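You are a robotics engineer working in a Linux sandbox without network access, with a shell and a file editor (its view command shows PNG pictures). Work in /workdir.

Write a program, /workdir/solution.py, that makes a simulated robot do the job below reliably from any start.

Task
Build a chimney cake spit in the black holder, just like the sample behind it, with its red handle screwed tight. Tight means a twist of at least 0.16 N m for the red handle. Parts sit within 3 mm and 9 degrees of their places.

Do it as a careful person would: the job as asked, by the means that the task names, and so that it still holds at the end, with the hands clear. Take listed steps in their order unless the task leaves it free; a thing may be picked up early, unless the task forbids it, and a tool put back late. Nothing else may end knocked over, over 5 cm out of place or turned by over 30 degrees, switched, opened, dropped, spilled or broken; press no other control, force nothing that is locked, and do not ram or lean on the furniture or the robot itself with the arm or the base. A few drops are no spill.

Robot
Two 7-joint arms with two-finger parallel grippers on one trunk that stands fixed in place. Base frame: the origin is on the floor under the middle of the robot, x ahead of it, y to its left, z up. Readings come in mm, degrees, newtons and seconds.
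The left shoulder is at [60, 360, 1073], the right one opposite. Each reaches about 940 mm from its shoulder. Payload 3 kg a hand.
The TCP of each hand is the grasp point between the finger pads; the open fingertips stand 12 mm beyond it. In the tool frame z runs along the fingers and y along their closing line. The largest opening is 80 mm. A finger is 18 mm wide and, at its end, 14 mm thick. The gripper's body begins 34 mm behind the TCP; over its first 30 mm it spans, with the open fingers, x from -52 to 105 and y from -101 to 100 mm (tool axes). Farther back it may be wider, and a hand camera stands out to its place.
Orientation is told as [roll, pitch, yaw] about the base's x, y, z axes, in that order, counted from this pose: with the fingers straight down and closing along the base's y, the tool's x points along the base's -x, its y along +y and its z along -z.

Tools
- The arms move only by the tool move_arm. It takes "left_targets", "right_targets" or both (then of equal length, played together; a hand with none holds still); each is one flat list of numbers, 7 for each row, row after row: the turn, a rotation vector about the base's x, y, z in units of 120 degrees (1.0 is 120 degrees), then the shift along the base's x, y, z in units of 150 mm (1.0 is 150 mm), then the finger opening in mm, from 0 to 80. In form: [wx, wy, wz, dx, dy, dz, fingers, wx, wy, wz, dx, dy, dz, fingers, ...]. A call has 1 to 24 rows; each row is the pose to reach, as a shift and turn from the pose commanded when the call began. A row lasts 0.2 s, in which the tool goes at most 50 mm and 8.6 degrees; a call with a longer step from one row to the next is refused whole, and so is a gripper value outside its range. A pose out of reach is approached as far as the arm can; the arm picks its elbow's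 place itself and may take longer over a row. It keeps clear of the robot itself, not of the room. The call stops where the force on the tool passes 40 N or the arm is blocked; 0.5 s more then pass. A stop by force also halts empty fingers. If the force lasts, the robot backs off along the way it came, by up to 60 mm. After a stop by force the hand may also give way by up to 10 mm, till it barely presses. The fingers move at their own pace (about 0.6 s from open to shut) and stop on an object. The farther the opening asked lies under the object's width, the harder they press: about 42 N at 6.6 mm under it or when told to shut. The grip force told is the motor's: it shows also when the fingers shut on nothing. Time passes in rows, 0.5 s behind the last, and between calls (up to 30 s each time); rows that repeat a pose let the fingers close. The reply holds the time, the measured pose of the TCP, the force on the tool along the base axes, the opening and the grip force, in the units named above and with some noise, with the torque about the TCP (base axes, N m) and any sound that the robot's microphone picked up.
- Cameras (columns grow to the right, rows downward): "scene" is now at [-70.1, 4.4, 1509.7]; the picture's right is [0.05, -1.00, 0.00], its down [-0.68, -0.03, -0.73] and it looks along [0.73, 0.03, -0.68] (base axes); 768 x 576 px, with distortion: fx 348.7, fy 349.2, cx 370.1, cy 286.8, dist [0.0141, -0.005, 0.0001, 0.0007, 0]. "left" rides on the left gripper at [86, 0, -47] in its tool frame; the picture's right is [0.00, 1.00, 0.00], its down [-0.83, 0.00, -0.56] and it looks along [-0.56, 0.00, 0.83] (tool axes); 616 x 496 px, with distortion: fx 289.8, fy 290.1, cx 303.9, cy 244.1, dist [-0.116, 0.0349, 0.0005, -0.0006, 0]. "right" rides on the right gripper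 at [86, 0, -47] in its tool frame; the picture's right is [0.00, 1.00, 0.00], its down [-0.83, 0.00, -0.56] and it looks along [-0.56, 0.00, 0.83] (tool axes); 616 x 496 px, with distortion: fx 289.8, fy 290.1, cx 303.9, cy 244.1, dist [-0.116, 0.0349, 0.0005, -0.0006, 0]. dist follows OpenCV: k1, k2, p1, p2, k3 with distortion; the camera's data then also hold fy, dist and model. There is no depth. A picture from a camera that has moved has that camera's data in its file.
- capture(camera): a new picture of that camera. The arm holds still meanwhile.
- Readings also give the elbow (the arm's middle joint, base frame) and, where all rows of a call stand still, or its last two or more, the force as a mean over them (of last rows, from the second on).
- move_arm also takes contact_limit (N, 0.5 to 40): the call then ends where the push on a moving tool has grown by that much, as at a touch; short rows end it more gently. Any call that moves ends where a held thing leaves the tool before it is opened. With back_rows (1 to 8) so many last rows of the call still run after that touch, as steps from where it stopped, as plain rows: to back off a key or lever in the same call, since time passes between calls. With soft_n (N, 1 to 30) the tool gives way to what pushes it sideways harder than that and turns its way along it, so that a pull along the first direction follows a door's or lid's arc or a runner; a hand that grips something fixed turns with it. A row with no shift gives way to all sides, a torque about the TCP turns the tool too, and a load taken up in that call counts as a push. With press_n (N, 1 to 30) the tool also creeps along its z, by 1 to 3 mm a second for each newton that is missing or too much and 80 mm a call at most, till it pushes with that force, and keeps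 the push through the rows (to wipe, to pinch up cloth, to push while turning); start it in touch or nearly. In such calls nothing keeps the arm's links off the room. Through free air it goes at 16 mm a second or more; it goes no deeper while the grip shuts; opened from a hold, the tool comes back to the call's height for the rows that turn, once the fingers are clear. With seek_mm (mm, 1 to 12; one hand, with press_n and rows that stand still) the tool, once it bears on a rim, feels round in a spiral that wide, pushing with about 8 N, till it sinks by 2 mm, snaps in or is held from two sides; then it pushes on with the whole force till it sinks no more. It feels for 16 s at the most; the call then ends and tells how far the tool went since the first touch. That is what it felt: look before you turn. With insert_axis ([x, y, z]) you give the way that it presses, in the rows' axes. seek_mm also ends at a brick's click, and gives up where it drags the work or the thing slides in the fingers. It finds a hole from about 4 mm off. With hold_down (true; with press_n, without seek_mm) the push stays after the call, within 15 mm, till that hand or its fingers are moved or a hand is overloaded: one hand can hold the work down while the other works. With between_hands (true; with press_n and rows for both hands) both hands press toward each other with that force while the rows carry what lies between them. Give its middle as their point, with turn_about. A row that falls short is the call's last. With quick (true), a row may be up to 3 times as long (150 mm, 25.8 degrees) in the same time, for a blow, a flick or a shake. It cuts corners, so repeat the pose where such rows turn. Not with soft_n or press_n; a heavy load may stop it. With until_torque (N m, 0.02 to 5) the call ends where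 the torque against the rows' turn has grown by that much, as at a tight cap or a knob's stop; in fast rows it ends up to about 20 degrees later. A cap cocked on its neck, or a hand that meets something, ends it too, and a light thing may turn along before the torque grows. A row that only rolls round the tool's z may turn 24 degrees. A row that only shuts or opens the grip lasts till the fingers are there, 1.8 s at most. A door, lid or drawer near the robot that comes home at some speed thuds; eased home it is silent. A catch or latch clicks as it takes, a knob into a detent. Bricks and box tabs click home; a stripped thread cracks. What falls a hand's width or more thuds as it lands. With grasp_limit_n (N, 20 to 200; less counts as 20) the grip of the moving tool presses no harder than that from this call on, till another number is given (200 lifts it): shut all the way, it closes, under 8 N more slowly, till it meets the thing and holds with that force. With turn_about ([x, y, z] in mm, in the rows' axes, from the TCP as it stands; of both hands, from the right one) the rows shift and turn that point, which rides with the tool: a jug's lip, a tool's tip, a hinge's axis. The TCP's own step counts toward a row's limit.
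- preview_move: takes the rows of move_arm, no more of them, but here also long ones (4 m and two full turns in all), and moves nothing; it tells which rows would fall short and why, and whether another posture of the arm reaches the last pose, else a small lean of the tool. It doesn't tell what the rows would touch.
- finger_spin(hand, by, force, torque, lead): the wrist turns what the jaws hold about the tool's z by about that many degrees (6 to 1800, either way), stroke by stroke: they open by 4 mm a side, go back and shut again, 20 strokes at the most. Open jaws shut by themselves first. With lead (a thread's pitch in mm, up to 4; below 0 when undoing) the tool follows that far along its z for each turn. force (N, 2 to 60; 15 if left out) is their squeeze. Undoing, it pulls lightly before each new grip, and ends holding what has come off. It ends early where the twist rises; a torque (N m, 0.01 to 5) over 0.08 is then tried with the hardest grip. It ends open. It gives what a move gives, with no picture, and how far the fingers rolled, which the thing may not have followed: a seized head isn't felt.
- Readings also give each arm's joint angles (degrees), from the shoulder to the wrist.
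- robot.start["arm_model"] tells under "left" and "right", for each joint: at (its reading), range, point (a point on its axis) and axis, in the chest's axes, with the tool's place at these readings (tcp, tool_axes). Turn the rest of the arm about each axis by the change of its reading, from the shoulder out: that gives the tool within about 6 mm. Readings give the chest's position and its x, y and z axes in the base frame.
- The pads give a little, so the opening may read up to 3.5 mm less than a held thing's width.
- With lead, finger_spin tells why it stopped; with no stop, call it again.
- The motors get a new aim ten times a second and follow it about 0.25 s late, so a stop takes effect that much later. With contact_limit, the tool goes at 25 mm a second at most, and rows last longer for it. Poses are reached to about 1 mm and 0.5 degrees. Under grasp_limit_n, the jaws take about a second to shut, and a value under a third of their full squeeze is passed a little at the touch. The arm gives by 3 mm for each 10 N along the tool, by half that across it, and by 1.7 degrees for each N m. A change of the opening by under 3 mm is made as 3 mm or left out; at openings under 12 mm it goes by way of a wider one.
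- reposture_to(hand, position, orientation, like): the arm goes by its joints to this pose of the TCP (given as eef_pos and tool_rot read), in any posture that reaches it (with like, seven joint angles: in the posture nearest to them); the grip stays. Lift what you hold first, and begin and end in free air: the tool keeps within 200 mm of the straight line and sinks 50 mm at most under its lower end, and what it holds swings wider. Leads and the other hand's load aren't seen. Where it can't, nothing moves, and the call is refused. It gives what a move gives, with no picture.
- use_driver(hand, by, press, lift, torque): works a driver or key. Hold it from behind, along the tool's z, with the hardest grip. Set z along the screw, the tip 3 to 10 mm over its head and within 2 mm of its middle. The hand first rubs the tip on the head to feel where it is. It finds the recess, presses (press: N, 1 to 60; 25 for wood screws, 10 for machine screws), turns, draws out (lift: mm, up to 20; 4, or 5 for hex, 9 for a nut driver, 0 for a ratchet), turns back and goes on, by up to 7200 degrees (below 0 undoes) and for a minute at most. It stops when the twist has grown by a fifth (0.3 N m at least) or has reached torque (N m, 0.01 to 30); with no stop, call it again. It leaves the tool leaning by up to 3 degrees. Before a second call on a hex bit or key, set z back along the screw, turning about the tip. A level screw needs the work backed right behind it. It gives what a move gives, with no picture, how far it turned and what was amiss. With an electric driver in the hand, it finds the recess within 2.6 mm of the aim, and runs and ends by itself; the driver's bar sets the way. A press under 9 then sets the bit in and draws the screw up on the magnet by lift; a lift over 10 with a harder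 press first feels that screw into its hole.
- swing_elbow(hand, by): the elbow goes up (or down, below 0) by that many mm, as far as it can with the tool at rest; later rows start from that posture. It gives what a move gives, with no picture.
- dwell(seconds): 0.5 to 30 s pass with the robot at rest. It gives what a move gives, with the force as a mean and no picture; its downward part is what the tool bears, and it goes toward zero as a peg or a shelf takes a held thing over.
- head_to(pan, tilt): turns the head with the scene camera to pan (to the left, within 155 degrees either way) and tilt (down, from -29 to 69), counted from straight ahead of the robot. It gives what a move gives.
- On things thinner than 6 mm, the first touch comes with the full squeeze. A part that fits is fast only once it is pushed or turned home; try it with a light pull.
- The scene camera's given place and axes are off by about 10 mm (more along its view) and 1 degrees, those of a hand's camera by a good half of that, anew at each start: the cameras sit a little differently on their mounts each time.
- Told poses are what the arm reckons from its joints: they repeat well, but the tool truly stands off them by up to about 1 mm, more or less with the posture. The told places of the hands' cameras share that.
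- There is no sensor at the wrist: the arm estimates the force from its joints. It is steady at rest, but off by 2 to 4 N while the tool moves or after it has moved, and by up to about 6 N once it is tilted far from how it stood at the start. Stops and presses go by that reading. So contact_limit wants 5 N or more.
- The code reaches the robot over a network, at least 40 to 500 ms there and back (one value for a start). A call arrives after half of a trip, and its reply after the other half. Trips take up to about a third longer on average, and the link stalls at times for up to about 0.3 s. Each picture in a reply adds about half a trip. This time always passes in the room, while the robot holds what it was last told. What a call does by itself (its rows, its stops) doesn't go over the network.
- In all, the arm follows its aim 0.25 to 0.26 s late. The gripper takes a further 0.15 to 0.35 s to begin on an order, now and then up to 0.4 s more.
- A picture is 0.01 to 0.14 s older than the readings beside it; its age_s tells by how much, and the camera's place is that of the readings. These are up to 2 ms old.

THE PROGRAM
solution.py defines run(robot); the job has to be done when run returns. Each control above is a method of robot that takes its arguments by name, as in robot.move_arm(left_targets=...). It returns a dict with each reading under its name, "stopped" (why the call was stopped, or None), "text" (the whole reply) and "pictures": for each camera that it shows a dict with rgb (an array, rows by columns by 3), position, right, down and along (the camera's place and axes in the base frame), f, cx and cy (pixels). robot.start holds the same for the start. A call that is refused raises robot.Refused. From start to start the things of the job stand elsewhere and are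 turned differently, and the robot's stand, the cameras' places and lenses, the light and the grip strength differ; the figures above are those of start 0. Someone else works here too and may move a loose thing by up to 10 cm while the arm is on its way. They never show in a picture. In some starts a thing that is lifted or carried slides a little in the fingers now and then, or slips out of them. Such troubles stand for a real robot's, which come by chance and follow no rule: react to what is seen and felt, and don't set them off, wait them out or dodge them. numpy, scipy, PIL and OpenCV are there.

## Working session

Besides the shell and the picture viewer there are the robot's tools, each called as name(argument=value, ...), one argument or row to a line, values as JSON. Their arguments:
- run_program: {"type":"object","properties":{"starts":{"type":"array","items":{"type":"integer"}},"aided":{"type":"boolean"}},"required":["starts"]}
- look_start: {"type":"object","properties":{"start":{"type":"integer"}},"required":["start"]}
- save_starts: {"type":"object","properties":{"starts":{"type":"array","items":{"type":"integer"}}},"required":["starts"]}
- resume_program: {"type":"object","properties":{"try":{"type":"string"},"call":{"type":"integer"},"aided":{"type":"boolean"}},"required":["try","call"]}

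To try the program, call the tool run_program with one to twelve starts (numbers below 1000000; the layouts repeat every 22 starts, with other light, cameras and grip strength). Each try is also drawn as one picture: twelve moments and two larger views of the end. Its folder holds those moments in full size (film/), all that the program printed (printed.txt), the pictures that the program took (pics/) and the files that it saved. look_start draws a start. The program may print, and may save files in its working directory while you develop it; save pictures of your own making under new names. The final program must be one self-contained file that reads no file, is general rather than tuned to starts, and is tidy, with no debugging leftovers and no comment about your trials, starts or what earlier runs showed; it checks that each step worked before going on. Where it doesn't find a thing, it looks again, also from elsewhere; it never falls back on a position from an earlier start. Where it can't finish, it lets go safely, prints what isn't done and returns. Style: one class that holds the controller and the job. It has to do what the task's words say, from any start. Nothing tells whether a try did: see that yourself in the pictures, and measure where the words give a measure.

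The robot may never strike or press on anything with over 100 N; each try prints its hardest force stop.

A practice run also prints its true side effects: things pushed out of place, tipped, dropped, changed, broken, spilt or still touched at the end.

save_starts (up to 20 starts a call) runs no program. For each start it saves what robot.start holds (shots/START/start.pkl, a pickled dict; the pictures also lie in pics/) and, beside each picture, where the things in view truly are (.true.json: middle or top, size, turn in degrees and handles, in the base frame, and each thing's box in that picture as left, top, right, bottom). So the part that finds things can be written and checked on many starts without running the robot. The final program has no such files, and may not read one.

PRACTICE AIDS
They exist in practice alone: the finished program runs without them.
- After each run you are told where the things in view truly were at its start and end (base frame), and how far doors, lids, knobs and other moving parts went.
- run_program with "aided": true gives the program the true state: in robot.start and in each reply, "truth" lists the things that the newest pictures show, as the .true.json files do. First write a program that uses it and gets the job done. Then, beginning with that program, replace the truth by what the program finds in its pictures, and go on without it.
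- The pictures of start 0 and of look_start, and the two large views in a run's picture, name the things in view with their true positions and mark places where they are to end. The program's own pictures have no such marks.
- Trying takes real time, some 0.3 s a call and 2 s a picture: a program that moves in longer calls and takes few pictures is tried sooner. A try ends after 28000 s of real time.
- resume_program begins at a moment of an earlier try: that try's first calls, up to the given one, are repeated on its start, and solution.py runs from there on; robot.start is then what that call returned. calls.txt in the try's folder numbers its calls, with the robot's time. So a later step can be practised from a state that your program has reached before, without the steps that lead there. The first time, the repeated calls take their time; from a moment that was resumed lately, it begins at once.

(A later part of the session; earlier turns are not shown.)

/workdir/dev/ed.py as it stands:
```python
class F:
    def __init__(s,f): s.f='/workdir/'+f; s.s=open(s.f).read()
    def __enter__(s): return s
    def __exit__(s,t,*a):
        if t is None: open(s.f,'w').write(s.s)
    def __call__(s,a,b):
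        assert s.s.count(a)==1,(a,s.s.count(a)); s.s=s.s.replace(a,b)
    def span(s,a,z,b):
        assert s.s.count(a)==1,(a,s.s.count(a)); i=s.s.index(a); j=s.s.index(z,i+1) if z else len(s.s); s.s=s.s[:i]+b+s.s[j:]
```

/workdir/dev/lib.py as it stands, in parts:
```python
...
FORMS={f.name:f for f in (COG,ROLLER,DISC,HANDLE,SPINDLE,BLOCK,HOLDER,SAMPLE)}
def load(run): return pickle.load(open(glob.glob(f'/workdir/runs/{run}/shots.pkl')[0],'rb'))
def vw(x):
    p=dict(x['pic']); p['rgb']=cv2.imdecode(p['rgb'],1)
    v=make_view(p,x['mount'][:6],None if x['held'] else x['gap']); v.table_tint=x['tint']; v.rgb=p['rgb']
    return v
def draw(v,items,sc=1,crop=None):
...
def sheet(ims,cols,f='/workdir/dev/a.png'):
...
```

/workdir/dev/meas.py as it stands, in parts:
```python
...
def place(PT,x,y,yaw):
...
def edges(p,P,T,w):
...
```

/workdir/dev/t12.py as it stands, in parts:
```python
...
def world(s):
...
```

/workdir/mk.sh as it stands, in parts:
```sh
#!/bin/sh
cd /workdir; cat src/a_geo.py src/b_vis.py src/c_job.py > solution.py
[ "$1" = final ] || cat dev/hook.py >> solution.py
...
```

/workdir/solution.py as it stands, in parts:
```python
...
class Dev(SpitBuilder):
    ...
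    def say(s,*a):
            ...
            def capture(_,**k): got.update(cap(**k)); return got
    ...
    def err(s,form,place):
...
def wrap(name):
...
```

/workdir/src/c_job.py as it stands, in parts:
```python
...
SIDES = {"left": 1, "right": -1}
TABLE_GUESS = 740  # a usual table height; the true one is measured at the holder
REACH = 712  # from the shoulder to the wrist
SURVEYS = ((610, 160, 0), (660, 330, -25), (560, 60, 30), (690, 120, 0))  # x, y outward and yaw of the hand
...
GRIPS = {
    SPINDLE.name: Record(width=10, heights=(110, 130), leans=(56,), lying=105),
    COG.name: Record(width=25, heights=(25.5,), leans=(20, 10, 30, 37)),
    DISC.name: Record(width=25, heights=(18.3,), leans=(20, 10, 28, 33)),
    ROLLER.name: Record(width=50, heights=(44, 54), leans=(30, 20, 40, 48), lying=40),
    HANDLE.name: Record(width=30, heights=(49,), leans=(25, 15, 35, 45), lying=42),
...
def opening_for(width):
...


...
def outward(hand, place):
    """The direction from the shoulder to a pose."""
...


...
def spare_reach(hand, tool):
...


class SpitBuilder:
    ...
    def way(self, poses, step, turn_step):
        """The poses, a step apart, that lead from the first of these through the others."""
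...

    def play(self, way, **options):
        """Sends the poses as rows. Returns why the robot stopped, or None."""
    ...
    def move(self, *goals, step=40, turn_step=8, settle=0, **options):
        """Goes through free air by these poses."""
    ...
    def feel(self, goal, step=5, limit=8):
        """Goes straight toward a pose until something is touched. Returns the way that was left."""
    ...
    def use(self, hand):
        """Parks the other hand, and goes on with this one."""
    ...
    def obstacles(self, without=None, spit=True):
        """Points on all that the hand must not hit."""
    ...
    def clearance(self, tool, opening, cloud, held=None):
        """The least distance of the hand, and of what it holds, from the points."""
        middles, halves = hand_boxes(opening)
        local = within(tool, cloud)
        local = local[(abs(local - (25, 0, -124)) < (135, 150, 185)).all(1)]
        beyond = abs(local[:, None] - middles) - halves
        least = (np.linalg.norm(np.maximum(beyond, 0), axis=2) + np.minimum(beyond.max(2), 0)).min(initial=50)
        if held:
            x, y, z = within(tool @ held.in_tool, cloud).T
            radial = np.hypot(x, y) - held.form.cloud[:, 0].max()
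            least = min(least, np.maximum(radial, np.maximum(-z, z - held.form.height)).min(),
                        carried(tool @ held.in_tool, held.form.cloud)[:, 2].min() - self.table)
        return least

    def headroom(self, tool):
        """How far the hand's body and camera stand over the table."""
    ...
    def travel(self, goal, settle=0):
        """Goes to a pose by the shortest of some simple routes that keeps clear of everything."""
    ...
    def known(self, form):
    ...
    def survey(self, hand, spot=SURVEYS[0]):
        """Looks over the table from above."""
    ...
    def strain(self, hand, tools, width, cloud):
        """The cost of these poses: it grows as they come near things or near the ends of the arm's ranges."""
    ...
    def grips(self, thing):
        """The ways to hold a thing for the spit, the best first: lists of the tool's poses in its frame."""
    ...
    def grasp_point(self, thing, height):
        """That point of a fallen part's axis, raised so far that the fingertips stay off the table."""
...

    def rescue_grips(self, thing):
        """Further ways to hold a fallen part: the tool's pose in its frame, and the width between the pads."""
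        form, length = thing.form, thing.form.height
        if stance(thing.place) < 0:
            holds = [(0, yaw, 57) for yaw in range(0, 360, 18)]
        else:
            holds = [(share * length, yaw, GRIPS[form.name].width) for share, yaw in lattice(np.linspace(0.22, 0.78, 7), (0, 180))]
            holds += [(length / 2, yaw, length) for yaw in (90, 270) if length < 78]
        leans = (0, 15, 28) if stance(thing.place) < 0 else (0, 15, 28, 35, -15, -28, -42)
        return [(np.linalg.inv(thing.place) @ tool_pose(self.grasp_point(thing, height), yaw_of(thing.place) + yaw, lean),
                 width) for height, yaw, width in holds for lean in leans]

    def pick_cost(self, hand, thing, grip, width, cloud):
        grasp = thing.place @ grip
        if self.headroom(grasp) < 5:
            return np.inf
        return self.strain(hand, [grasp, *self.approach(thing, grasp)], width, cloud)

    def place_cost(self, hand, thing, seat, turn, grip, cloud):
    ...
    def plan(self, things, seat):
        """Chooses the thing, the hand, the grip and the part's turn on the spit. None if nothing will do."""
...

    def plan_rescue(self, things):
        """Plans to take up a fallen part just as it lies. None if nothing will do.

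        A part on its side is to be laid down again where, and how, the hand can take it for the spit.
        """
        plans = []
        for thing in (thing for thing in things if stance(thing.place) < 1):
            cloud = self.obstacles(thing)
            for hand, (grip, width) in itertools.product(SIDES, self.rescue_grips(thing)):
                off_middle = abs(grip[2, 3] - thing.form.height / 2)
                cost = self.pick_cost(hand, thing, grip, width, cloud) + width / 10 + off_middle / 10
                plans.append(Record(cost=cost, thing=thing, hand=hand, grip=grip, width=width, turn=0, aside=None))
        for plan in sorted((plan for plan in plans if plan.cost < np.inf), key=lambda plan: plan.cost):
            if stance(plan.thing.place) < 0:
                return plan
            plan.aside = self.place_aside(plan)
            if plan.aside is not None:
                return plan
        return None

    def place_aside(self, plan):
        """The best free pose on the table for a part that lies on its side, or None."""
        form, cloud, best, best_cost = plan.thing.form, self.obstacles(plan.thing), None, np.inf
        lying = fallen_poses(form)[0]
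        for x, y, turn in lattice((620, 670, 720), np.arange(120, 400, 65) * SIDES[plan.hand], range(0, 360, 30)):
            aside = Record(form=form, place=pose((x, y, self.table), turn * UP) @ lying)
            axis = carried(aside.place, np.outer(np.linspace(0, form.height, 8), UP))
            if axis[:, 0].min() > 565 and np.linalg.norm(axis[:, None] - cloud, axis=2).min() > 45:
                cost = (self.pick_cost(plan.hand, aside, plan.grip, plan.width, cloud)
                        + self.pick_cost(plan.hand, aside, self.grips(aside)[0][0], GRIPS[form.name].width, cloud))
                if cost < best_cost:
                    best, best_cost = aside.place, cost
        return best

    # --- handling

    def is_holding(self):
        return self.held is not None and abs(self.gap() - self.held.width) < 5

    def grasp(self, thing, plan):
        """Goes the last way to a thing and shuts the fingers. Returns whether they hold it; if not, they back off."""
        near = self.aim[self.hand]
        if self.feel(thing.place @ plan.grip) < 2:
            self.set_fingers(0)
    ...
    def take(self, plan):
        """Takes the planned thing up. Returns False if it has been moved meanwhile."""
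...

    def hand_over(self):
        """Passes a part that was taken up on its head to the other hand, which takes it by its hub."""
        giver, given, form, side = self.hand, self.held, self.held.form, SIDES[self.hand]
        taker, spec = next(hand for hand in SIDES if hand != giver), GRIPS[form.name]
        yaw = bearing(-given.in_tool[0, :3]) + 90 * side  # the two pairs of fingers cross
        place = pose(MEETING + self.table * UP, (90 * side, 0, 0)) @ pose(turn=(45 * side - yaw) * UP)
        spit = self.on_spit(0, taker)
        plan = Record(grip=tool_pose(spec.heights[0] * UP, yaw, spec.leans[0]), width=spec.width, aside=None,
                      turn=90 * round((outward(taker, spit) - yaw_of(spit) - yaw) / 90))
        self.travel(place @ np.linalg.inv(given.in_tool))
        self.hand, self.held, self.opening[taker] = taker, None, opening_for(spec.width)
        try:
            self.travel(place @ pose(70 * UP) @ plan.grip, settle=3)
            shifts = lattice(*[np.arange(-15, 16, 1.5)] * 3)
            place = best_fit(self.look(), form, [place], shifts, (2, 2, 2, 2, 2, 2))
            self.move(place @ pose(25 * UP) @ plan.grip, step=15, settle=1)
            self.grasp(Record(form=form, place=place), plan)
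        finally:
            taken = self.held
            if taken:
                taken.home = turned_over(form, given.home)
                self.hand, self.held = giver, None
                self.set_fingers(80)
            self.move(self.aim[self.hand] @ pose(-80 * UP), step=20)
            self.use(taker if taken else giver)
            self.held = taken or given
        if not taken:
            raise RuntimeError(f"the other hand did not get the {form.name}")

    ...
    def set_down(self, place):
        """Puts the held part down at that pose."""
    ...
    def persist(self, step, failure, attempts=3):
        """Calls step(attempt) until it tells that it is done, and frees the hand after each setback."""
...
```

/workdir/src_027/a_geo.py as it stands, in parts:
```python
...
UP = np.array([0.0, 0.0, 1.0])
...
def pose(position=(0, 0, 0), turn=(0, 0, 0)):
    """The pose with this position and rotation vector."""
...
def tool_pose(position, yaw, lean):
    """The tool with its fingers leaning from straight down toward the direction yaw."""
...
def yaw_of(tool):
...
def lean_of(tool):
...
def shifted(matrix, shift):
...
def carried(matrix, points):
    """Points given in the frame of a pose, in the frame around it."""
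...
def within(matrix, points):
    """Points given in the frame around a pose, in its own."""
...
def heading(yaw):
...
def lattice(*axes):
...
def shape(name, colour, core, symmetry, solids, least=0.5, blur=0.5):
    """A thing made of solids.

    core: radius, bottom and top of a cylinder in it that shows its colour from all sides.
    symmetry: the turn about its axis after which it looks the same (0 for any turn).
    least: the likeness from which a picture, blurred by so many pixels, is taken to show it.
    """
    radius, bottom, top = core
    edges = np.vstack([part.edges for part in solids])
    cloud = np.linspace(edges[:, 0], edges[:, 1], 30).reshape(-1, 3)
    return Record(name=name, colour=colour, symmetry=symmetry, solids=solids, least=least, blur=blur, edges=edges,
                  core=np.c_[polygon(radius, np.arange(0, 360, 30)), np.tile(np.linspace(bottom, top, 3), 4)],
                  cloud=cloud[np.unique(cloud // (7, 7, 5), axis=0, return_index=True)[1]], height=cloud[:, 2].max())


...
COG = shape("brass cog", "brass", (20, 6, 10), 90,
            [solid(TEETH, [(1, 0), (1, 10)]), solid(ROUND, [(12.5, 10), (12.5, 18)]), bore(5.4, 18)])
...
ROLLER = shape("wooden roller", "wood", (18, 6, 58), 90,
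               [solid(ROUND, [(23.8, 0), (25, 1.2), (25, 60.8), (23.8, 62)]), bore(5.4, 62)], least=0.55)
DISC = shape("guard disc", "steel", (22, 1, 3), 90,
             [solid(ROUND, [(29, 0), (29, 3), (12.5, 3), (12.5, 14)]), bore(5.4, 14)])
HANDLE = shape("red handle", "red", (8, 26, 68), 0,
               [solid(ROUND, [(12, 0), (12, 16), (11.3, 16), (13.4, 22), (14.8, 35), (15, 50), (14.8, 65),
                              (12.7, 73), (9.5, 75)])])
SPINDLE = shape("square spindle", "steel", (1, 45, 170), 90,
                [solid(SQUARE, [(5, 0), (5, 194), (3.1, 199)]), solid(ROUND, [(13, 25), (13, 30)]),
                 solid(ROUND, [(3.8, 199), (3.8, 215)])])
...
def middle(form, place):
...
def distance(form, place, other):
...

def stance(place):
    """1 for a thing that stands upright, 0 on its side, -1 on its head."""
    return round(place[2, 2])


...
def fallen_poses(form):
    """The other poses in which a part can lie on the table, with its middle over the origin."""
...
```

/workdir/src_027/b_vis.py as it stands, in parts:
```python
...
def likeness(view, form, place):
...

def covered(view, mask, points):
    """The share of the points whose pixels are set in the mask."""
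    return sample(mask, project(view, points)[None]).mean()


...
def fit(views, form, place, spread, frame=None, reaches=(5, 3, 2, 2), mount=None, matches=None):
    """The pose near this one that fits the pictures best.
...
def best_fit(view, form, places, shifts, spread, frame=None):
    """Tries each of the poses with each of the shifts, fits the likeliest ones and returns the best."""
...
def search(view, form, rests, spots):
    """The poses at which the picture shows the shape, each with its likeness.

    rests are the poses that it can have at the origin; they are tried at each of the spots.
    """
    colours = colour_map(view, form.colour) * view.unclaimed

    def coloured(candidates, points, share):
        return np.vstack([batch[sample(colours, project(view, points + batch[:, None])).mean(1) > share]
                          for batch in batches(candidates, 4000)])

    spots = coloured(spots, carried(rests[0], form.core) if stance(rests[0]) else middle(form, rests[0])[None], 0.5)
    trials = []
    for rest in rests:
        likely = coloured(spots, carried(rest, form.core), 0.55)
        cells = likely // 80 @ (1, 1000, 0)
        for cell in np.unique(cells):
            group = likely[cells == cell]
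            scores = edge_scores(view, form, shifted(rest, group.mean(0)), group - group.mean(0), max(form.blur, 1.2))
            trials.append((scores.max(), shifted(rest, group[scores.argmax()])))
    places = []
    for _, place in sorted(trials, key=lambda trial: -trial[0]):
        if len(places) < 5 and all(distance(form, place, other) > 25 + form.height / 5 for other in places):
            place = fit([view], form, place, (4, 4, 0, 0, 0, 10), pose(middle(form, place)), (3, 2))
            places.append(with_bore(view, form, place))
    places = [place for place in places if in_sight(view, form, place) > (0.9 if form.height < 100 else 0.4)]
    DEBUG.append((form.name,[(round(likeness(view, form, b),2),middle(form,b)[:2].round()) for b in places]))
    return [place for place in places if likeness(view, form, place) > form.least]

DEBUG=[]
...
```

View /workdir/dev/a.png

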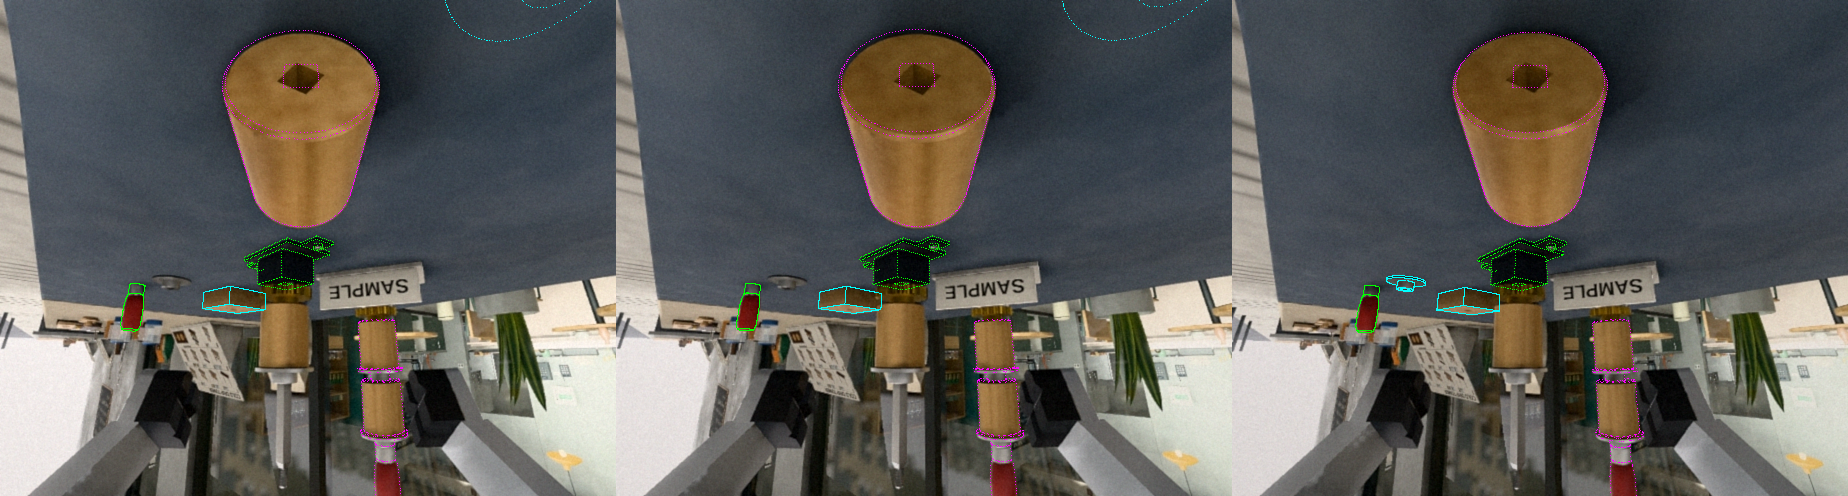

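```bash
cd /workdir && cat > dev/t14.py <<'E'
exec(open('dev/lib.py').read())
import re,os
for run in sorted(os.listdir('runs')):
    if not os.path.exists(f'runs/{run}/log.txt') or run<(sys.argv[1] if len(sys.argv)>1 else '0'): continue
    L=open(f'runs/{run}/log.txt').read().split('\n')
    ev=[i for i,l in enumerate(L) if ('ERROR' in l and 'left the' in l) or 'FORCED' in l]
    if not ev: continue
    S=load(run)
    for i in ev:
        name=[n for n in FORMS if n in L[i]]
        if not name: continue
        name=name[0]
        pics=[int(l.split()[2]) for l in L[i:] if l.split()[1:2]==['pic']]
        if not pics: continue
        before=[t['centre'] for x in S[:pics[0]] for t in x['truth'] if t['name']==name]
        new=[t for x in S[pics[0]:pics[0]+5] for t in x['truth'] if t['name']==name and min(np.linalg.norm(np.array(before)-t['centre'],axis=1))>2]
        t=new[-1] if new else None
        print(run,'F' if 'FORCED' in L[i] else 'n',name.split()[-1],t and ([int(c) for c in t['centre']],t['tilt'],int(np.hypot(t['centre'][0]-60,abs(t['centre'][1])-360))))
E
python3 dev/t14.py
```

```text
021_start4 n cog ([716, 84, 749], 0, 711)
022_start0 n handle None
022_start4 n disc ([678, 126, 747], 0, 660)
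022_start4 n roller ([770, 196, 765], 90, 728)
022_start4 n roller ([655, 391, 765], 90, 595)
022_start6 n cog ([770, 0, 788], 0, 796)
023_start10 F cog ([708, -30, 749], 0, 727)
023_start10 F roller ([770, 0, 828], 0, 796)
023_start10 F disc ([770, 0, 866], 0, 796)
023_start10 F roller ([766, 302, 771], 0, 708)
023_start10 F disc ([716, -24, 747], 180, 737)
023_start10 F handle ([662, -84, 755], 90, 662)
023_start11 F cog ([632, 79, 749], 0, 637)
023_start11 F roller ([821, 57, 765], 90, 819)
023_start11 n disc None
023_start11 F disc ([718, 141, 747], 0, 693)
023_start11 n roller ([709, 75, 765], 90, 708)
023_start11 F roller ([914, 121, 765], 90, 886)
023_start12 F cog ([673, 108, 749], 0, 662)
023_start12 F roller ([771, 282, 771], 0, 715)
023_start12 F disc ([699, 171, 747], 0, 666)
023_start12 F roller None
023_start12 F disc ([718, -143, 747], 0, 692)
023_start12 F handle ([712, -109, 777], 0, 698)
023_start13 F cog ([674, 10, 749], 0, 706)
023_start13 F roller ([706, 229, 773], 5, 659)
023_start13 F disc ([691, 150, 747], 0, 665)
023_start13 F roller ([781, 153, 771], 0, 750)
023_start13 F disc ([637, -84, 747], 0, 639)
023_start13 F handle ([672, -103, 755], 90, 663)
024_start14 F spindle ([927, -125, 749], 93, 898)
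024_start16 F spindle ([736, -54, 760], 99, 742)
024_start17 F spindle ([844, -293, 750], 92, 786)
024_start17 n spindle ([797, -321, 749], 93, 738)
024_start19 F spindle ([775, -65, 751], 92, 773)
024_start19 n spindle ([679, -248, 749], 93, 629)
024_start20 F spindle ([701, -92, 749], 93, 694)
026_start41 n disc ([938, 305, 747], 0, 879)
028_start24 n cog ([694, 56, 749], 0, 703)
028_start24 n disc ([644, 137, 747], 0, 625)
028_start24 n roller ([902, 137, 765], 90, 871)
028_start25 n roller ([783, 317, 765], 90, 724)
028_start25 n disc ([771, 0, 866], 0, 796)
028_start36 n roller ([672, 202, 765], 90, 632)
028_start36 n handle ([684, -245, 777], 0, 634)
028_start37 n cog ([771, 1, 788], 0, 796)
028_start37 n roller ([865, 239, 771], 0, 814)
```

```bash
cd /workdir
python3 - <<'E'
exec(open('dev/ed.py').read())
with F('src/a_geo.py') as f:
    f('''                  cloud=cloud[np.unique(cloud // (7, 7, 5), axis=0, return_index=True)[1]], height=cloud[:, 2].max())''',
      '''                  cloud=cloud[np.unique(cloud // (7, 7, 5), axis=0, return_index=True)[1]],
                  radius=cloud[:, 0].max(), height=cloud[:, 2].max())''')
    f('''def stance(place):''','''def room_around(form, place, points):
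    """The least distance of the points from a part, taken as a cylinder."""
    x, y, z = within(place, points).T
    return np.maximum(np.hypot(x, y) - form.radius, np.maximum(-z, z - form.height)).min()


def stance(place):''')
with F('src/b_vis.py') as f:
    f('''    return [place for place in places if likeness(view, form, place) > form.least]
''','''    return [place for place in places if likeness(view, form, place) > least_likeness(view, form, place)]
''')
    f('''def covered(view''','''def least_likeness(view, form, place):
    """Less is asked from close by, where the shape's small faults show."""
    return form.least * min(0.55 + np.linalg.norm(middle(form, place) - view.told[:3, 3]) / 600, 1)


def covered(view''')
with F('src/c_job.py') as f:
    f.span('''            x, y, z = within(tool @ held.in_tool, cloud).T''','''        return least''','''            place = tool @ held.in_tool
            lowest = carried(place, held.form.cloud)[:, 2].min()
            least = min(least, room_around(held.form, place, cloud), lowest - self.table)
''')
    f.span('''        return [(np.linalg.inv(thing.place) @ tool_pose(self.grasp_point(thing, height)''','''    def pick_cost''','''        grips = [(np.linalg.inv(place) @ tool_pose(self.grasp_point(thing, height), yaw_of(place) + yaw, lean), width)
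                 for height, yaw, width in holds for lean in leans]
        return [(grip, width) for grip, width in grips if self.clearance(grip, opening_for(width), form.cloud) > 1.5]

''')
    f('''        form, length = thing.form, thing.form.height
        if stance(thing.place) < 0:
            holds = [(0, yaw, 57) for yaw in range(0, 360, 18)]
        else:
''','''        form, place, length, leans = thing.form, thing.place, thing.form.height, (0, 15, 28)
        if stance(place) < 0:
            holds = [(0, yaw, 57) for yaw in range(0, 360, 18)]
        else:
            leans += (35, -15, -28, -42)
''')
    f('''        leans = (0, 15, 28) if stance(thing.place) < 0 else (0, 15, 28, 35, -15, -28, -42)
''','')
    f('''            axis = carried(aside.place, np.outer(np.linspace(0, form.height, 8), UP))
            if axis[:, 0].min() > 565 and np.linalg.norm(axis[:, None] - cloud, axis=2).min() > 45:
''','''            if carried(aside.place, form.cloud)[:, 0].min() > NEAREST and room_around(form, aside.place, cloud) > 25:
''')
    f('''    # --- handling
''','''    def presses(self, hand, thing, cloud):
        """The tool's poses that put the lowest edge of the shut fingers on top of a part, each with its cost."""
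        form, yaw, points = thing.form, outward(hand, thing.place), carried(thing.place, thing.form.cloud)
        if stance(thing.place) == 0:
            spots = carried(thing.place, np.outer(np.linspace(0.1, 0.9, 9), form.height * UP))
        else:
            spots = [middle(form, thing.place) - (form.radius - 3) * heading(yaw)]
        for spot, lean in itertools.product(spots, (15, 25, 33, 39, 46, 52)):
            top = points[np.linalg.norm((points - spot)[:, :2], axis=1) < 7, 2].max()
            tool = tool_pose((*spot[:2], top), yaw, lean) @ pose((-9, 0, -12))
            if self.headroom(tool) > 4:
                off_middle = np.linalg.norm(spot - middle(form, thing.place))
                yield tool, self.strain(hand, [tool, shifted(tool, 40 * UP)], 0, cloud) + off_middle / 20

    def plan_drag(self, things):
        """Plans to draw a part that can't be gripped where it is to a nearer and freer place. None if nothing will do."""
        plans = []
        for thing, hand in itertools.product(things, SIDES):
            form, cloud = thing.form, self.obstacles(thing)
            tool, cost = min(self.presses(hand, thing, cloud), key=lambda press: press[1])
            if cost == np.inf or (form is SPINDLE and stance(thing.place) > 0):
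                continue
            least = min(room_around(form, thing.place, cloud) - 2, 8)
            for length, yaw in lattice((30, 60, 90), range(0, 360, 15)):
                shifts = np.linspace(0, length * heading(yaw), 7)[1:]
                places, tools = ([shifted(start, shift) for shift in shifts] for start in (thing.place, tool))
                rooms = [room_around(form, place, cloud) for place in places]
                if min(rooms) > least and carried(places[-1], form.cloud)[:, 0].min() > NEAREST:
                    gain = min(rooms[-1], 60) + min(spare_reach(hand, tools[-1]), 80)
                    plans.append(Record(cost=self.strain(hand, tools, 0, cloud) - gain / 5, thing=thing, hand=hand,
                                        start=tool, end=tools[-1]))
        return min((plan for plan in plans if plan.cost < np.inf), key=lambda plan: plan.cost, default=None)

    # --- handling
''')
    f('''    def hand_over(self):''','''    def drag(self, plan):
        """Draws a part over the table under the fingertips, and looks where it has got to."""
        self.use(plan.hand)
        self.opening[self.hand] = 0.0
        self.travel(shifted(plan.start, 40 * UP), settle=2)
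        if self.feel(shifted(plan.start, -4 * UP), step=3, limit=6):
            self.play(self.way([self.aim[self.hand], plan.end], 6, 2), press_n=7, insert_axis=[0, 0, -1])
            self.aim[self.hand] = self.tool()
        self.move(shifted(self.aim[self.hand], 40 * UP), step=15)
        self.survey(self.hand)

    def hand_over(self):''')
    f('''REACH = 712''','''NEAREST = 565  # parts are not put nearer to the robot than this, for the table's edge
REACH = 712''')
E
./mk.sh && cat >> solution.py <<'E'

def tru(s,name):
    return [([int(c) for c in t['centre']],t['tilt']) for t in s.robot.capture(camera='scene').get('truth',[])+s.truth if t['name']==name]
def build(s):
    s.use('right'); s.persist(s.find_holder,'x')
    for hand in ('right','left'):
        s.use(hand); s.persist(s.calibrate,'x')
    def go(th):
        p=s.plan_drag([th])
        if not p: s.say('!! no plan',th.form.name); return
        s.drag(p); sh=p.end[:3,3]-p.start[:3,3]
        s.say('!! dragged',th.form.name[:5],stance(th.place),'l%.0f'%lean_of(p.start),sh[:2].round(),s.err(th.form,shifted(th.place,sh)).split('err')[-1])
    for f in (DISC,COG): go(s.known(f)[0])
    go(max(s.known(ROLLER),key=lambda t:t.place[0,3]))
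    for f in (ROLLER,HANDLE):
        th=s.known(f)[0]
        cloud=s.obstacles(th); hand='left' if th.place[1,3]>0 else 'right'
        g=min((tool_pose(42*UP,y,54) for y in range(0,360,10)),key=lambda g:s.pick_cost(hand,th,shifted(g,20*UP),GRIPS[f.name].width,cloud))
        g=tool_pose(50*UP,yaw_of(g),50)
        p=Record(thing=th,hand=hand,grip=g,width=GRIPS[f.name].width,turn=0,aside=None)
        if not s.take(p): s.say('!! no take'); continue
        pl=pose((840,400*SIDES[hand],s.table+f.radius),(0,0,20))@pose(turn=(0,90,0))@pose(-f.height/2*UP,-yaw_of(g)*UP)
        s.set_down(pl); s.survey(hand,SURVEYS[1])
        go(min(s.known(f),key=lambda t:distance(f,t.place,pl)))
Dev.build=build
wrap('drag')
E
python3 -c "import solution"
```

```text
(no output)
```

run_program(
  starts=[40,29],
  aided=true,
)

```text
start 40: the program ran to its end; ended at 146 s after 64 calls; force stops 0; side effects: none; picture: runs/029_start40/film.png
truly, at the start (base frame, mm): square spindle middle [863.0, -152.0, 852.0], turned -119.0 degrees; brass cog middle [651.0, 141.0, 749.0], turned -92.0 degrees; wooden roller middle [742.0, 102.0, 771.0], turned -68.0 degrees; guard disc middle [665.0, -125.0, 747.0], turned -26.0 degrees; wooden roller middle [861.0, 311.0, 771.0], turned -130.0 degrees; guard disc middle [709.0, 294.0, 747.0], turned -82.0 degrees; red handle middle [716.0, -335.0, 777.0], turned -70.0 degrees
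truly, at the end (base frame, mm): square spindle middle [863.0, -152.0, 852.0], turned -119.0 degrees; brass cog middle [652.0, 141.0, 749.0], turned -92.0 degrees; wooden roller middle [872.0, 289.0, 771.0], turned 158.0 degrees; guard disc middle [665.0, -125.0, 747.0], turned -26.0 degrees; wooden roller middle [862.0, 397.0, 771.0], turned -131.0 degrees; guard disc middle [709.0, 294.0, 747.0], turned -82.0 degrees; red handle middle [716.0, -335.0, 777.0], turned -70.0 degrees
80.1 off [-2.2 -3.5 -6.1] [-0.3 0.6 -0.2] [13.2, 30.4, 2.4, 139.9, -6.0, -15.4, -0.1] [283.9, -303.9, 1303.9] [-1.2, 0.7, -0.6]
82.3 off [-2.2 -3.1 -4.7] [-0.3 0.8 -0. ] [27.6, 3.4, -7.3, 118.6, -3.0, 51.3, 22.1] [154.0, -323.2, 1384.0] [0.2, 2.6, 0.5]
82.3 dragged guard 1 l25 [-64. -64.] [-64.2 -63.6 -0.6] yaw 2 tilt 0/0
87.4 off [-2.2 -2.5 -5.8] [ 0.1 0.7 -0. ] [10.8, -28.9, -25.5, 145.8, -13.7, 62.1, -5.2] [-19.0, -411.0, 1385.9] [0.4, 2.2, -0.8]
98.0 off [ 1.8 -3.4 -9.7] [-0. -0.5 -0.2] [4.6, 40.4, 8.2, 139.1, -1.2, -32.2, -10.0] [324.9, 326.9, 1260.9] [4.6, -7.6, 9.4]
99.1 off [-2.2 3.7 -4.3] [0.5 0.6 0.3] [4.1, 33.3, 8.6, 142.6, -1.0, -28.0, -9.4] [300.1, 330.0, 1293.0] [0.9, 0.4, -1.9]
101.5 off [-2.5 3.6 -4.7] [0.2 0.7 0.1] [46.7, 3.7, -26.7, 118.7, -1.4, 51.2, 21.1] [151.0, 316.9, 1383.9] [2.0, -0.9, 0.1]
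105.4 dragged brass 1 l33 [-45. 78.] [-46.6 78.6 -0.6] yaw 1 tilt 0/0
...
137.4 ERROR the arm fell short in set_down:[810.9 389.4 764.4] y-160 l90 travel
146.1 GAVE UP [('woode', [872.0, 289.0, 771.0], 180)]
clock 146.1 feels 4

start 29: the program ran to its end; ended at 151 s after 61 calls; force stops 0; side effects: none; picture: runs/029_start29/film.png
truly, at the start (base frame, mm): square spindle middle [824.0, -181.0, 852.0], turned -109.0 degrees; brass cog middle [641.0, 60.0, 749.0], turned -85.0 degrees; wooden roller middle [776.0, 126.0, 771.0], turned -71.0 degrees; guard disc middle [654.0, -89.0, 747.0], turned -29.0 degrees; wooden roller middle [883.0, 257.0, 771.0], turned -93.0 degrees; guard disc middle [705.0, 243.0, 747.0], turned -131.0 degrees; red handle middle [730.0, -183.0, 777.0], turned -92.0 degrees; spindle block middle [824.0, -181.0, 755.0], turned -109.0 degrees
truly, at the end (base frame, mm): square spindle middle [824.0, -181.0, 852.0], turned -109.0 degrees; brass cog middle [645.0, 132.0, 749.0], turned -85.0 degrees; wooden roller middle [867.0, 331.0, 765.0], turned -126.0 degrees; guard disc middle [654.0, -89.0, 747.0], turned -29.0 degrees; wooden roller middle [895.0, 245.0, 771.0], turned -95.0 degrees; guard disc middle [705.0, 243.0, 747.0], turned -131.0 degrees; red handle middle [730.0, -183.0, 777.0], turned -92.0 degrees; sample spit middle [966.0, 116.0, 886.0], turned -120.0 degrees
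87.9 dragged guard 1 l25 [-87. 23.] [-87.5 23.9 0.2] yaw -0 tilt 0/0
100.7 dragged brass 1 l33 [-45. 78.] [-50.1 6.4 0.2] yaw 0 tilt 0/0
113.9 off [ -2.1 -0. -19.6] [0.1 0.5 0.1] [-3.7, 48.9, 6.3, 97.3, -9.3, 9.8, 1.2] [351.8, 370.0, 1219.0] [-2.9, -0.8, 2.9]
117.8 dragged woode 1 l25 [-64. 64.] [-73.1 73.2 0.2] yaw -1 tilt 0/0
137.4 off [-27.9 -94.4 10.6] [ -0. -30.7 -38.6] [6.5, 77.5, -8.2, 27.3, 5.7, 84.9, -16.7] [384.9, 335.1, 1061.0] [-0.8, 0.8, -1.3]
137.4 ERROR the arm fell short in set_down:[810.9 389.4 765.2] y-160 l90 travel
151.4 GAVE UP [('woode', [867.0, 331.0, 765.0], 90)]
clock 151.4 feels 4
```

```bash
cd /workdir && for s in 40 29; do awk '$1>70 && $1<125' runs/029_start$s/log.txt | grep  "feel\|stop\|!!" | sed 's/the force on the tool changed by as much as was asked; the commanded pose now lies on the//'| cut -c1-170; echo; done; ls runs/029_start29/film
```

```text
  71.7  feel right [ 643.1 -133.3  753.1] y21 l25
  75.2   stop stopped in row 14 (right hand): the force on the tool changed by as much as was asked; the commanded pose now lies on th [ 643.6 -133.7  762.6] y21 l25 [0.5
  75.2    -> feel 9.54
  80.1  !! off [-2.2 -3.5 -6.1] [-0.3  0.6 -0.2] [13.2, 30.4, 2.4, 139.9, -6.0, -15.4, -0.1] [283.9, -303.9, 1303.9] [-1.2, 0.7, -0.6]
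  82.3    !! off [-2.2 -3.1 -4.7] [-0.3  0.8 -0. ] [27.6, 3.4, -7.3, 118.6, -3.0, 51.3, 22.1] [154.0, -323.2, 1384.0] [0.2, 2.6, 0.5]
  82.3 !! dragged guard 1 l25 [-64. -64.]  [-64.2 -63.6  -0.6] yaw 2 tilt 0/0
  87.4   !! off [-2.2 -2.5 -5.8] [ 0.1  0.7 -0. ] [10.8, -28.9, -25.5, 145.8, -13.7, 62.1, -5.2] [-19.0, -411.0, 1385.9] [0.4, 2.2, -0.8]
  90.6  feel left [627.9 150.  760.3] y-20 l33
  94.2   stop stopped in row 15 (left hand):  [628.1 149.8 764.7] y-20 l33 [3.0, 0.3, 1.9] [-0.04, 0.38, 0.15]
  94.2    -> feel 4.35
  98.0  !! off [ 1.8 -3.4 -9.7] [-0.  -0.5 -0.2] [4.6, 40.4, 8.2, 139.1, -1.2, -32.2, -10.0] [324.9, 326.9, 1260.9] [4.6, -7.6, 9.4]
  99.1  !! off [-2.2  3.7 -4.3] [0.5 0.6 0.3] [4.1, 33.3, 8.6, 142.6, -1.0, -28.0, -9.4] [300.1, 330.0, 1293.0] [0.9, 0.4, -1.9]
 101.5    !! off [-2.5  3.6 -4.7] [0.2 0.7 0.1] [46.7, 3.7, -26.7, 118.7, -1.4, 51.2, 21.1] [151.0, 316.9, 1383.9] [2.0, -0.9, 0.1]
 105.4 !! dragged brass 1 l33 [-45.  78.]  [-46.6  78.6  -0.6] yaw 1 tilt 0/0
 108.1  feel left [838.8 313.8 812.3] y-3 l33
 111.8   stop stopped in row 15 (left hand):  [838.7 314.1 816.5] y-4 l33 [2.4, -1.2, 0.9] [0.17, 0.31, 0.08]
 111.8    -> feel 4.15
 119.6 !! dragged woode 1 l33 [ 0. 90.]  [-2.2  5.6 -0.6] yaw 1 tilt 0/0

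  76.9  feel left [681.9 247.7 753.8] y-10 l25
  80.4   stop stopped in row 14 (left hand):  [681.8 247.2 762.6] y-10 l25 [-2.6, 2.0, 3.5] [-0.05, -0.19, 0.12]
  80.4    -> feel 8.77
  87.9 !! dragged guard 1 l25 [-87.  23.]  [-87.5  23.9   0.2] yaw -0 tilt 0/0
  93.4  feel left [618.6  71.4 761.1] y-27 l33
  97.0    -> feel 0.00
 100.7 !! dragged brass 1 l33 [-45.  78.]  [-50.1   6.4   0.2] yaw 0 tilt 0/0
 106.3  feel left [864.8 259.9 811.6] y-7 l25
 110.1   stop stopped in row 15 (left hand):  [863.1 260.4 816.8] y-7 l24 [-2.1, -1.7, 2.6] [-0.04, -0.09, 0.18]
 110.1    -> feel 5.17
 113.9  !! off [ -2.1  -0.  -19.6] [0.1 0.5 0.1] [-3.7, 48.9, 6.3, 97.3, -9.3, 9.8, 1.2] [351.8, 370.0, 1219.0] [-2.9, -0.8, 2.9]
 117.8 !! dragged woode 1 l25 [-64.  64.]  [-73.1  73.2   0.2] yaw -1 tilt 0/0

00_0s.png
01_20s.png
02_32s.png
03_39s.png
04_53s.png
05_69s.png
06_84s.png
07_101s.png
08_114s.png
09_124s.png
10_143s.png
11_151s.png
```

```bash
cd /workdir
python3 - <<'E'
exec(open('dev/ed.py').read())
with F('src/c_job.py') as f:
    f.span('    def presses(self','    # --- handling','')
    f.span('    def drag(self','    def hand_over','')
    f.span('    def rescue_grips(self','    def pick_cost','''    def rescue_grips(self, thing):
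        """Further ways to hold a part: the tool's pose in its frame, the width, and how far off its middle."""
        form, place, spec = thing.form, thing.place, GRIPS[thing.form.name]
        if stance(place) > 0:
            point, holds = carried(place, spec.heights[-1] * UP), lattice(range(0, 360, 10), [spec.width], (0, 9))
        elif stance(place) < 0:
            point, holds = self.grasp_point(thing, 0), lattice(range(0, 360, 18), [2 * form.radius], (0, 9))
        else:
            point = self.grasp_point(thing, form.height / 2)
            holds = [*lattice((0, 180), [spec.width], np.linspace(-0.48, 0.48, 13) * form.height),
                     *lattice((90, 270), [form.height], np.linspace(0, 0.9, 3) * form.radius)]
        for (yaw, width, off), lean in itertools.product(holds, (0, 15, 28, 33, 37, 48, -15, -28, -42)):
            ahead = yaw_of(place) + yaw
            grip = np.linalg.inv(place) @ tool_pose(point - off * heading(ahead), ahead, lean)
            if width < 78 and (lean >= 0 or stance(place) == 0) and self.clearance(grip, 80, form.cloud) > 1.5:
                yield grip, width, abs(off)

''')
    f.span('    def plan_rescue(self','    # --- handling','''    def plan_rescue(self, things):
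        """Plans to take up a part that has fallen over, or is far off, just as it can be had. None if nothing will do.

        It is to be put down again where the hand can take it properly; one on its head goes to the other hand.
        """
        plans = []
        for thing in (thing for thing in things if thing.form is not SPINDLE or stance(thing.place) == 0):
            cloud = self.obstacles(thing)
            for hand, (grip, width, off) in itertools.product(SIDES, self.rescue_grips(thing)):
                cost = self.pick_cost(hand, thing, grip, width, cloud) + width / 10 + 10 * off / thing.form.height
                plans.append(Record(cost=cost, thing=thing, hand=hand, grip=grip, width=width, turn=0, off=off, aside=None))
        for plan in sorted((plan for plan in plans if plan.cost < np.inf), key=lambda plan: plan.cost):
            if stance(plan.thing.place) < 0 and plan.off == 0:
                return plan
            plan.aside = self.place_aside(plan)
            if plan.aside is not None:
                return plan
        return None

    def place_aside(self, plan):
        """The best free pose on the table for a part that is held as planned, or None."""
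        form, place, cloud = plan.thing.form, plan.thing.place, self.obstacles(plan.thing)
        centre, best, best_cost = middle(form, place), None, np.inf
        rest = shifted(place, -np.r_[centre[:2], carried(place, form.edges[:, 0])[:, 2].min()])
        for x, y, turn in lattice(range(620, 830, 50), np.arange(120, 400, 65) * SIDES[plan.hand], range(0, 360, 30)):
            aside = Record(form=form, place=pose((x, y, self.table), turn * UP) @ rest)
            if carried(aside.place, form.cloud)[:, 0].min() < NEAREST or room_around(form, aside.place, cloud) < 25:
                continue
            cost = self.pick_cost(plan.hand, aside, plan.grip, plan.width, cloud) + np.hypot(*centre[:2] - (x, y)) / 200
            if stance(place) == 0:
                cost += self.pick_cost(plan.hand, aside, self.grips(aside)[0][0], GRIPS[form.name].width, cloud)
            if cost < best_cost:
                best, best_cost = aside.place, cost
        return best

''')
    f('''            if stance(plan.thing.place) < 0:
                self.hand_over()
            if plan.aside is None:
                return
            self.set_down(plan.aside)
''','''            if plan.aside is not None:
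                self.set_down(plan.aside)
                continue
            if stance(plan.thing.place) < 0:
                self.hand_over()
            return
''')
E
cat > dev/t15.py <<'E'
import sys; sys.argv.append('x')
exec(open('dev/t12.py').read())
b=world(0); b.built=[(SPINDLE,0)]; b.things=[b.things[0]]
def ok(f,pl):
    t=Record(form=f,place=pl); return bool(b.plan([t],110) or b.plan_rescue([t]))
for f,rests in ((DISC,[pose(),fallen_poses(DISC)[0]]),(COG,[pose(),fallen_poses(COG)[0]]),(ROLLER,[pose()]+fallen_poses(ROLLER)[::3]),(HANDLE,[pose()]+fallen_poses(HANDLE)[:30:4])):
    out=[];t0=time.time();n=0
    for rest in rests:
        lo,hi=820,948
        while hi-lo>4:
            m=(lo+hi)/2; n+=1
            if ok(f,shifted(rest,(60+m,360,740))): lo=m
            else: hi=m
        out.append(int(lo))
    print(f.name,out,(time.time()-t0)/n)
E
python3 dev/t15.py
```

```text
guard disc [872, 872] 0.1470628261566162
brass cog [880, 872] 0.1591545820236206
wooden roller [900, 896, 892, 876, 880, 896, 912, 908, 892, 876, 892] 0.23278134952891957
red handle [900, 916, 908, 872, 872, 880, 872, 876, 896] 0.2268803914388021
```

```bash
cd /workdir && python3 - <<'E'
exec(open('dev/ed.py').read())
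with F('src/c_job.py') as f:
    f('leans=(20, 10, 30, 37)),','leans=(20, 10, 30, 35)),')
    f('leans=(20, 10, 28, 33)),','leans=(20, 10, 28, 32)),')
    f('(0, 15, 28, 33, 37, 48, -15, -28, -42)','(0, 15, 25, 32, 35, 48, -15, -28, -42)')
E
python3 dev/t15.py
cat > dev/t16.py <<'E'
exec(open('dev/lib.py').read())
import os
for run in sorted(os.listdir('runs')):
    if run<'021' or not os.path.exists(f'runs/{run}/shots.pkl'): continue
    n=0
    for i,x in enumerate(load(run)):
        if x['held'] and x['held'][0]==SPINDLE.name and n<3:
            n+=1
            T=[t for t in x['truth'] if t['name']==SPINDLE.name]
            if not T: continue
            t=T[0]; view=vw(x); tool=x['tool']; it=x['held'][1]; form=SPINDLE; expected=tool@it
            slides = lattice(np.arange(-10, 11), np.arange(-50, 13)) @ [np.cross(tool[:3, 1], UP), UP]
            tipped = [tool @ pose(turn=(0, tip, 0)) @ it for tip in np.arange(-24, 25, 1.5)]
            trials = [fit([view], form, expected, (0.3, 0.3, 0.3, 0.3, 0, 0.3), tool, (4, 3, 2)),
                  best_fit(view, form, tipped, slides, (2, 0.3, 2, 0.3, 3, 0.3), tool)]
            trials.append(fit([view],form,trials[1],(10,.3,10,.3,10,.3),tool,(3,2,2,2)))
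            print(run,i,'tilt',t['tilt'],*['| %.2f %s %.1f'%(likeness(view,form,p),(middle(form,p)-t['centre']).round(1),np.degrees(np.arccos(min(1,p[2,2])))) for p in trials])
E
python3 dev/t16.py
```

```text
guard disc [880, 880] 0.11447217464447021
brass cog [884, 880] 0.146337890625
wooden roller [900, 896, 892, 880, 884, 900, 912, 908, 892, 880, 892] 0.17166353139010343
red handle [900, 916, 908, 872, 880, 884, 872, 884, 904] 0.19248947037590874
021_start0 15 tilt 0 | 0.72 [-1.8 -0.5  0.8] 0.2 | 0.77 [-1.8 -0.5 -0.5] 1.5 | 0.78 [-1.7 -0.4 -0.4] 1.3
021_start4 15 tilt 0 | 0.44 [-1.   0.2 16.5] 0.1 | 0.71 [-1.   0.2 -0.7] 0.7 | 0.71 [-1.   0.2 -0.7] 0.7
021_start6 15 tilt 0 | 0.71 [-2.1  0.3 -0.3] 0.2 | 0.75 [-1.4  0.3 -1.7] 0.5 | 0.75 [-1.5  0.3 -1.7] 0.5
021_start8 15 tilt 0 | 0.67 [-0.2 -0.2  0.7] 0.6 | 0.66 [-1.5 -0.2  0.3] 1.7 | 0.65 [-1.8 -0.2  0.3] 1.9
022_start0 15 tilt 0 | 0.78 [-0.5 -0.5  0.1] 0.2 | 0.77 [ 0.1 -0.4  0.1] 0.4 | 0.77 [ 0.1 -0.4  0.1] 0.4
022_start4 15 tilt 0 | 0.73 [-1.  -0.6  0.3] 0.2 | 0.74 [-0.4 -0.6  0.4] 0.6 | 0.74 [-0.4 -0.6  0.4] 0.6
022_start6 15 tilt 0 | 0.69 [-1.5  0.5  1. ] 0.2 | 0.78 [-1.3  0.5 -0.7] 0.8 | 0.77 [-1.3  0.5 -0.6] 0.7
022_start9 15 tilt 0 | 0.72 [-0.7  0.3  0.8] 0.3 | 0.71 [-1.1  0.3  0.3] 0.5 | 0.71 [-1.1  0.3  0.3] 0.5
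023_start10 16 tilt 0 | 0.75 [-0.7  0.9 -0.8] 0.3 | 0.78 [-0.8  0.9 -1.3] 0.5 | 0.78 [-0.8  0.9 -1.3] 0.5
023_start11 16 tilt 0 | 0.68 [-0.6  0.1 -0. ] 0.1 | 0.71 [-0.8  0.1 -1.3] 1.0 | 0.71 [-0.9  0.1 -1.3] 1.1
023_start12 16 tilt 0 | 0.71 [-2.   0.2 -0.9] 0.3 | 0.72 [-1.5  0.2 -1.2] 0.8 | 0.71 [-1.5  0.2 -1.2] 0.8
023_start13 16 tilt 0 | 0.73 [-0.1 -0.6  2.8] 0.2 | 0.74 [-1.3 -0.5  2.9] 0.6 | 0.74 [-1.3 -0.5  2.9] 0.6
024_start17 30 tilt 0 | 0.73 [-0.7 -0.2  0.7] 0.0 | 0.73 [ 0.  -0.1  0.8] 0.7 | 0.73 [-0.1 -0.1  0.9] 0.8
024_start19 72 tilt 0 | 0.72 [ 0.7  0.5 -0.2] 0.2 | 0.73 [ 0.5  0.5 -0.1] 0.2 | 0.73 [ 0.4  0.5 -0.1] 0.2
024_start20 21 tilt 0 | 0.77 [-0.8  0.6 -1.1] 0.2 | 0.74 [-2.1  0.5 -1.8] 1.8 | 0.74 [-2.1  0.5 -1.8] 1.8
025_start21 15 tilt 0 | 0.70 [-0.8  0.6 -0.5] 0.6 | 0.70 [-0.5  0.6 -0.2] 0.6 | 0.72 [-0.9  0.6 -1.2] 1.0
026_start23 15 tilt 0 | 0.70 [-1.2  0.1  0.2] 0.1 | 0.70 [-0.6  0.  -0.4] 0.2 | 0.70 [-0.7  0.1 -0.3] 0.2
026_start29 15 tilt 0 | 0.68 [-0.1  0.4  0.1] 0.1 | 0.70 [-0.8  0.4 -0.9] 1.7 | 0.70 [-1.   0.4 -0.9] 1.8
026_start38 15 tilt 0 | 0.76 [-1.5 -0.4 -0.4] 0.0 | 0.78 [-0.8 -0.4 -0.9] 0.4 | 0.78 [-0.9 -0.4 -0.9] 0.4
026_start39 15 tilt 0 | 0.67 [-1.1  0.9 -0.2] 0.1 | 0.70 [-1.5  0.9  0.1] 0.1 | 0.69 [-1.7  0.9  0.2] 0.2
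026_start41 15 tilt 0 | 0.70 [-1.7  0.2 -1. ] 0.4 | 0.70 [-0.5  0.3 -1.1] 1.1 | 0.70 [-0.7  0.3 -1.1] 1.0
026_start42 15 tilt 0 | 0.66 [-1.1  0.3 -0.3] 0.1 | 0.68 [-1.1  0.3 -1.3] 1.5 | 0.67 [-1.1  0.3 -0.9] 0.8
028_start24 15 tilt 0 | 0.72 [-1.8  0.4 -0.4] 0.3 | 0.74 [-0.8  0.3 -1.1] 0.6 | 0.73 [-1.2  0.4 -0.9] 0.7
028_start25 15 tilt 0 | 0.73 [-1.8  0.8 -1.1] 0.1 | 0.77 [-0.6  0.8 -1.8] 0.3 | 0.77 [-0.9  0.8 -1.7] 0.5
028_start27 15 tilt 3 | 0.52 [-3.3 -1.1 37.6] 0.4 | 0.76 [-2.5 -0.9  2.1] 3.3 | 0.76 [-2.5 -0.9  2.1] 3.3
028_start27 16 tilt 4 | 0.74 [-3.2  0.1  7.7] 0.2 | 0.78 [-2.8  0.1  3.2] 3.2 | 0.78 [-2.8  0.1  2.9] 3.4
028_start27 17 tilt 4 | 0.74 [-3.1 -0.4  6.7] 0.3 | 0.77 [-2.8 -0.5  2. ] 3.4 | 0.77 [-2.8 -0.5  1.9] 3.4
028_start29 15 tilt 0 | 0.72 [-0.8  0.3 -0.5] 0.3 | 0.72 [-1.4  0.3 -1.7] 2.1 | 0.72 [-1.6  0.3 -1.7] 2.1
028_start36 15 tilt 0 | 0.66 [-0.9  0.1 -0.8] 0.1 | 0.67 [-2.1  0.2 -1.6] 1.8 | 0.67 [-2.   0.2 -1.6] 1.7
028_start37 15 tilt 0 | 0.75 [-1.9  0.4  0.8] 0.0 | 0.75 [-2.   0.4  0.4] 0.4 | 0.75 [-2.1  0.4  0.4] 0.5
028_start38 15 tilt 0 | 0.76 [-1.4 -1.1  0.4] 0.2 | 0.77 [-0.1 -1.1  0.2] 0.8 | 0.77 [-0.5 -1.1  0.2] 0.2
028_start40 15 tilt 0 | 0.71 [-1.   0.1  0.1] 0.3 | 0.71 [-1.8  0.1  0.1] 1.1 | 0.70 [-2.3  0.1  0.2] 1.3
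```

```bash
cd /workdir && python3 - <<'E'
exec(open('dev/lib.py').read())
ims=[]
for r,i in (('028_start27',15),('028_start40',15)):
    x=load(r)[i]; ims.append(draw(vw(x),[]))
sheet(ims,2)
E
```

```text
(no output)
```

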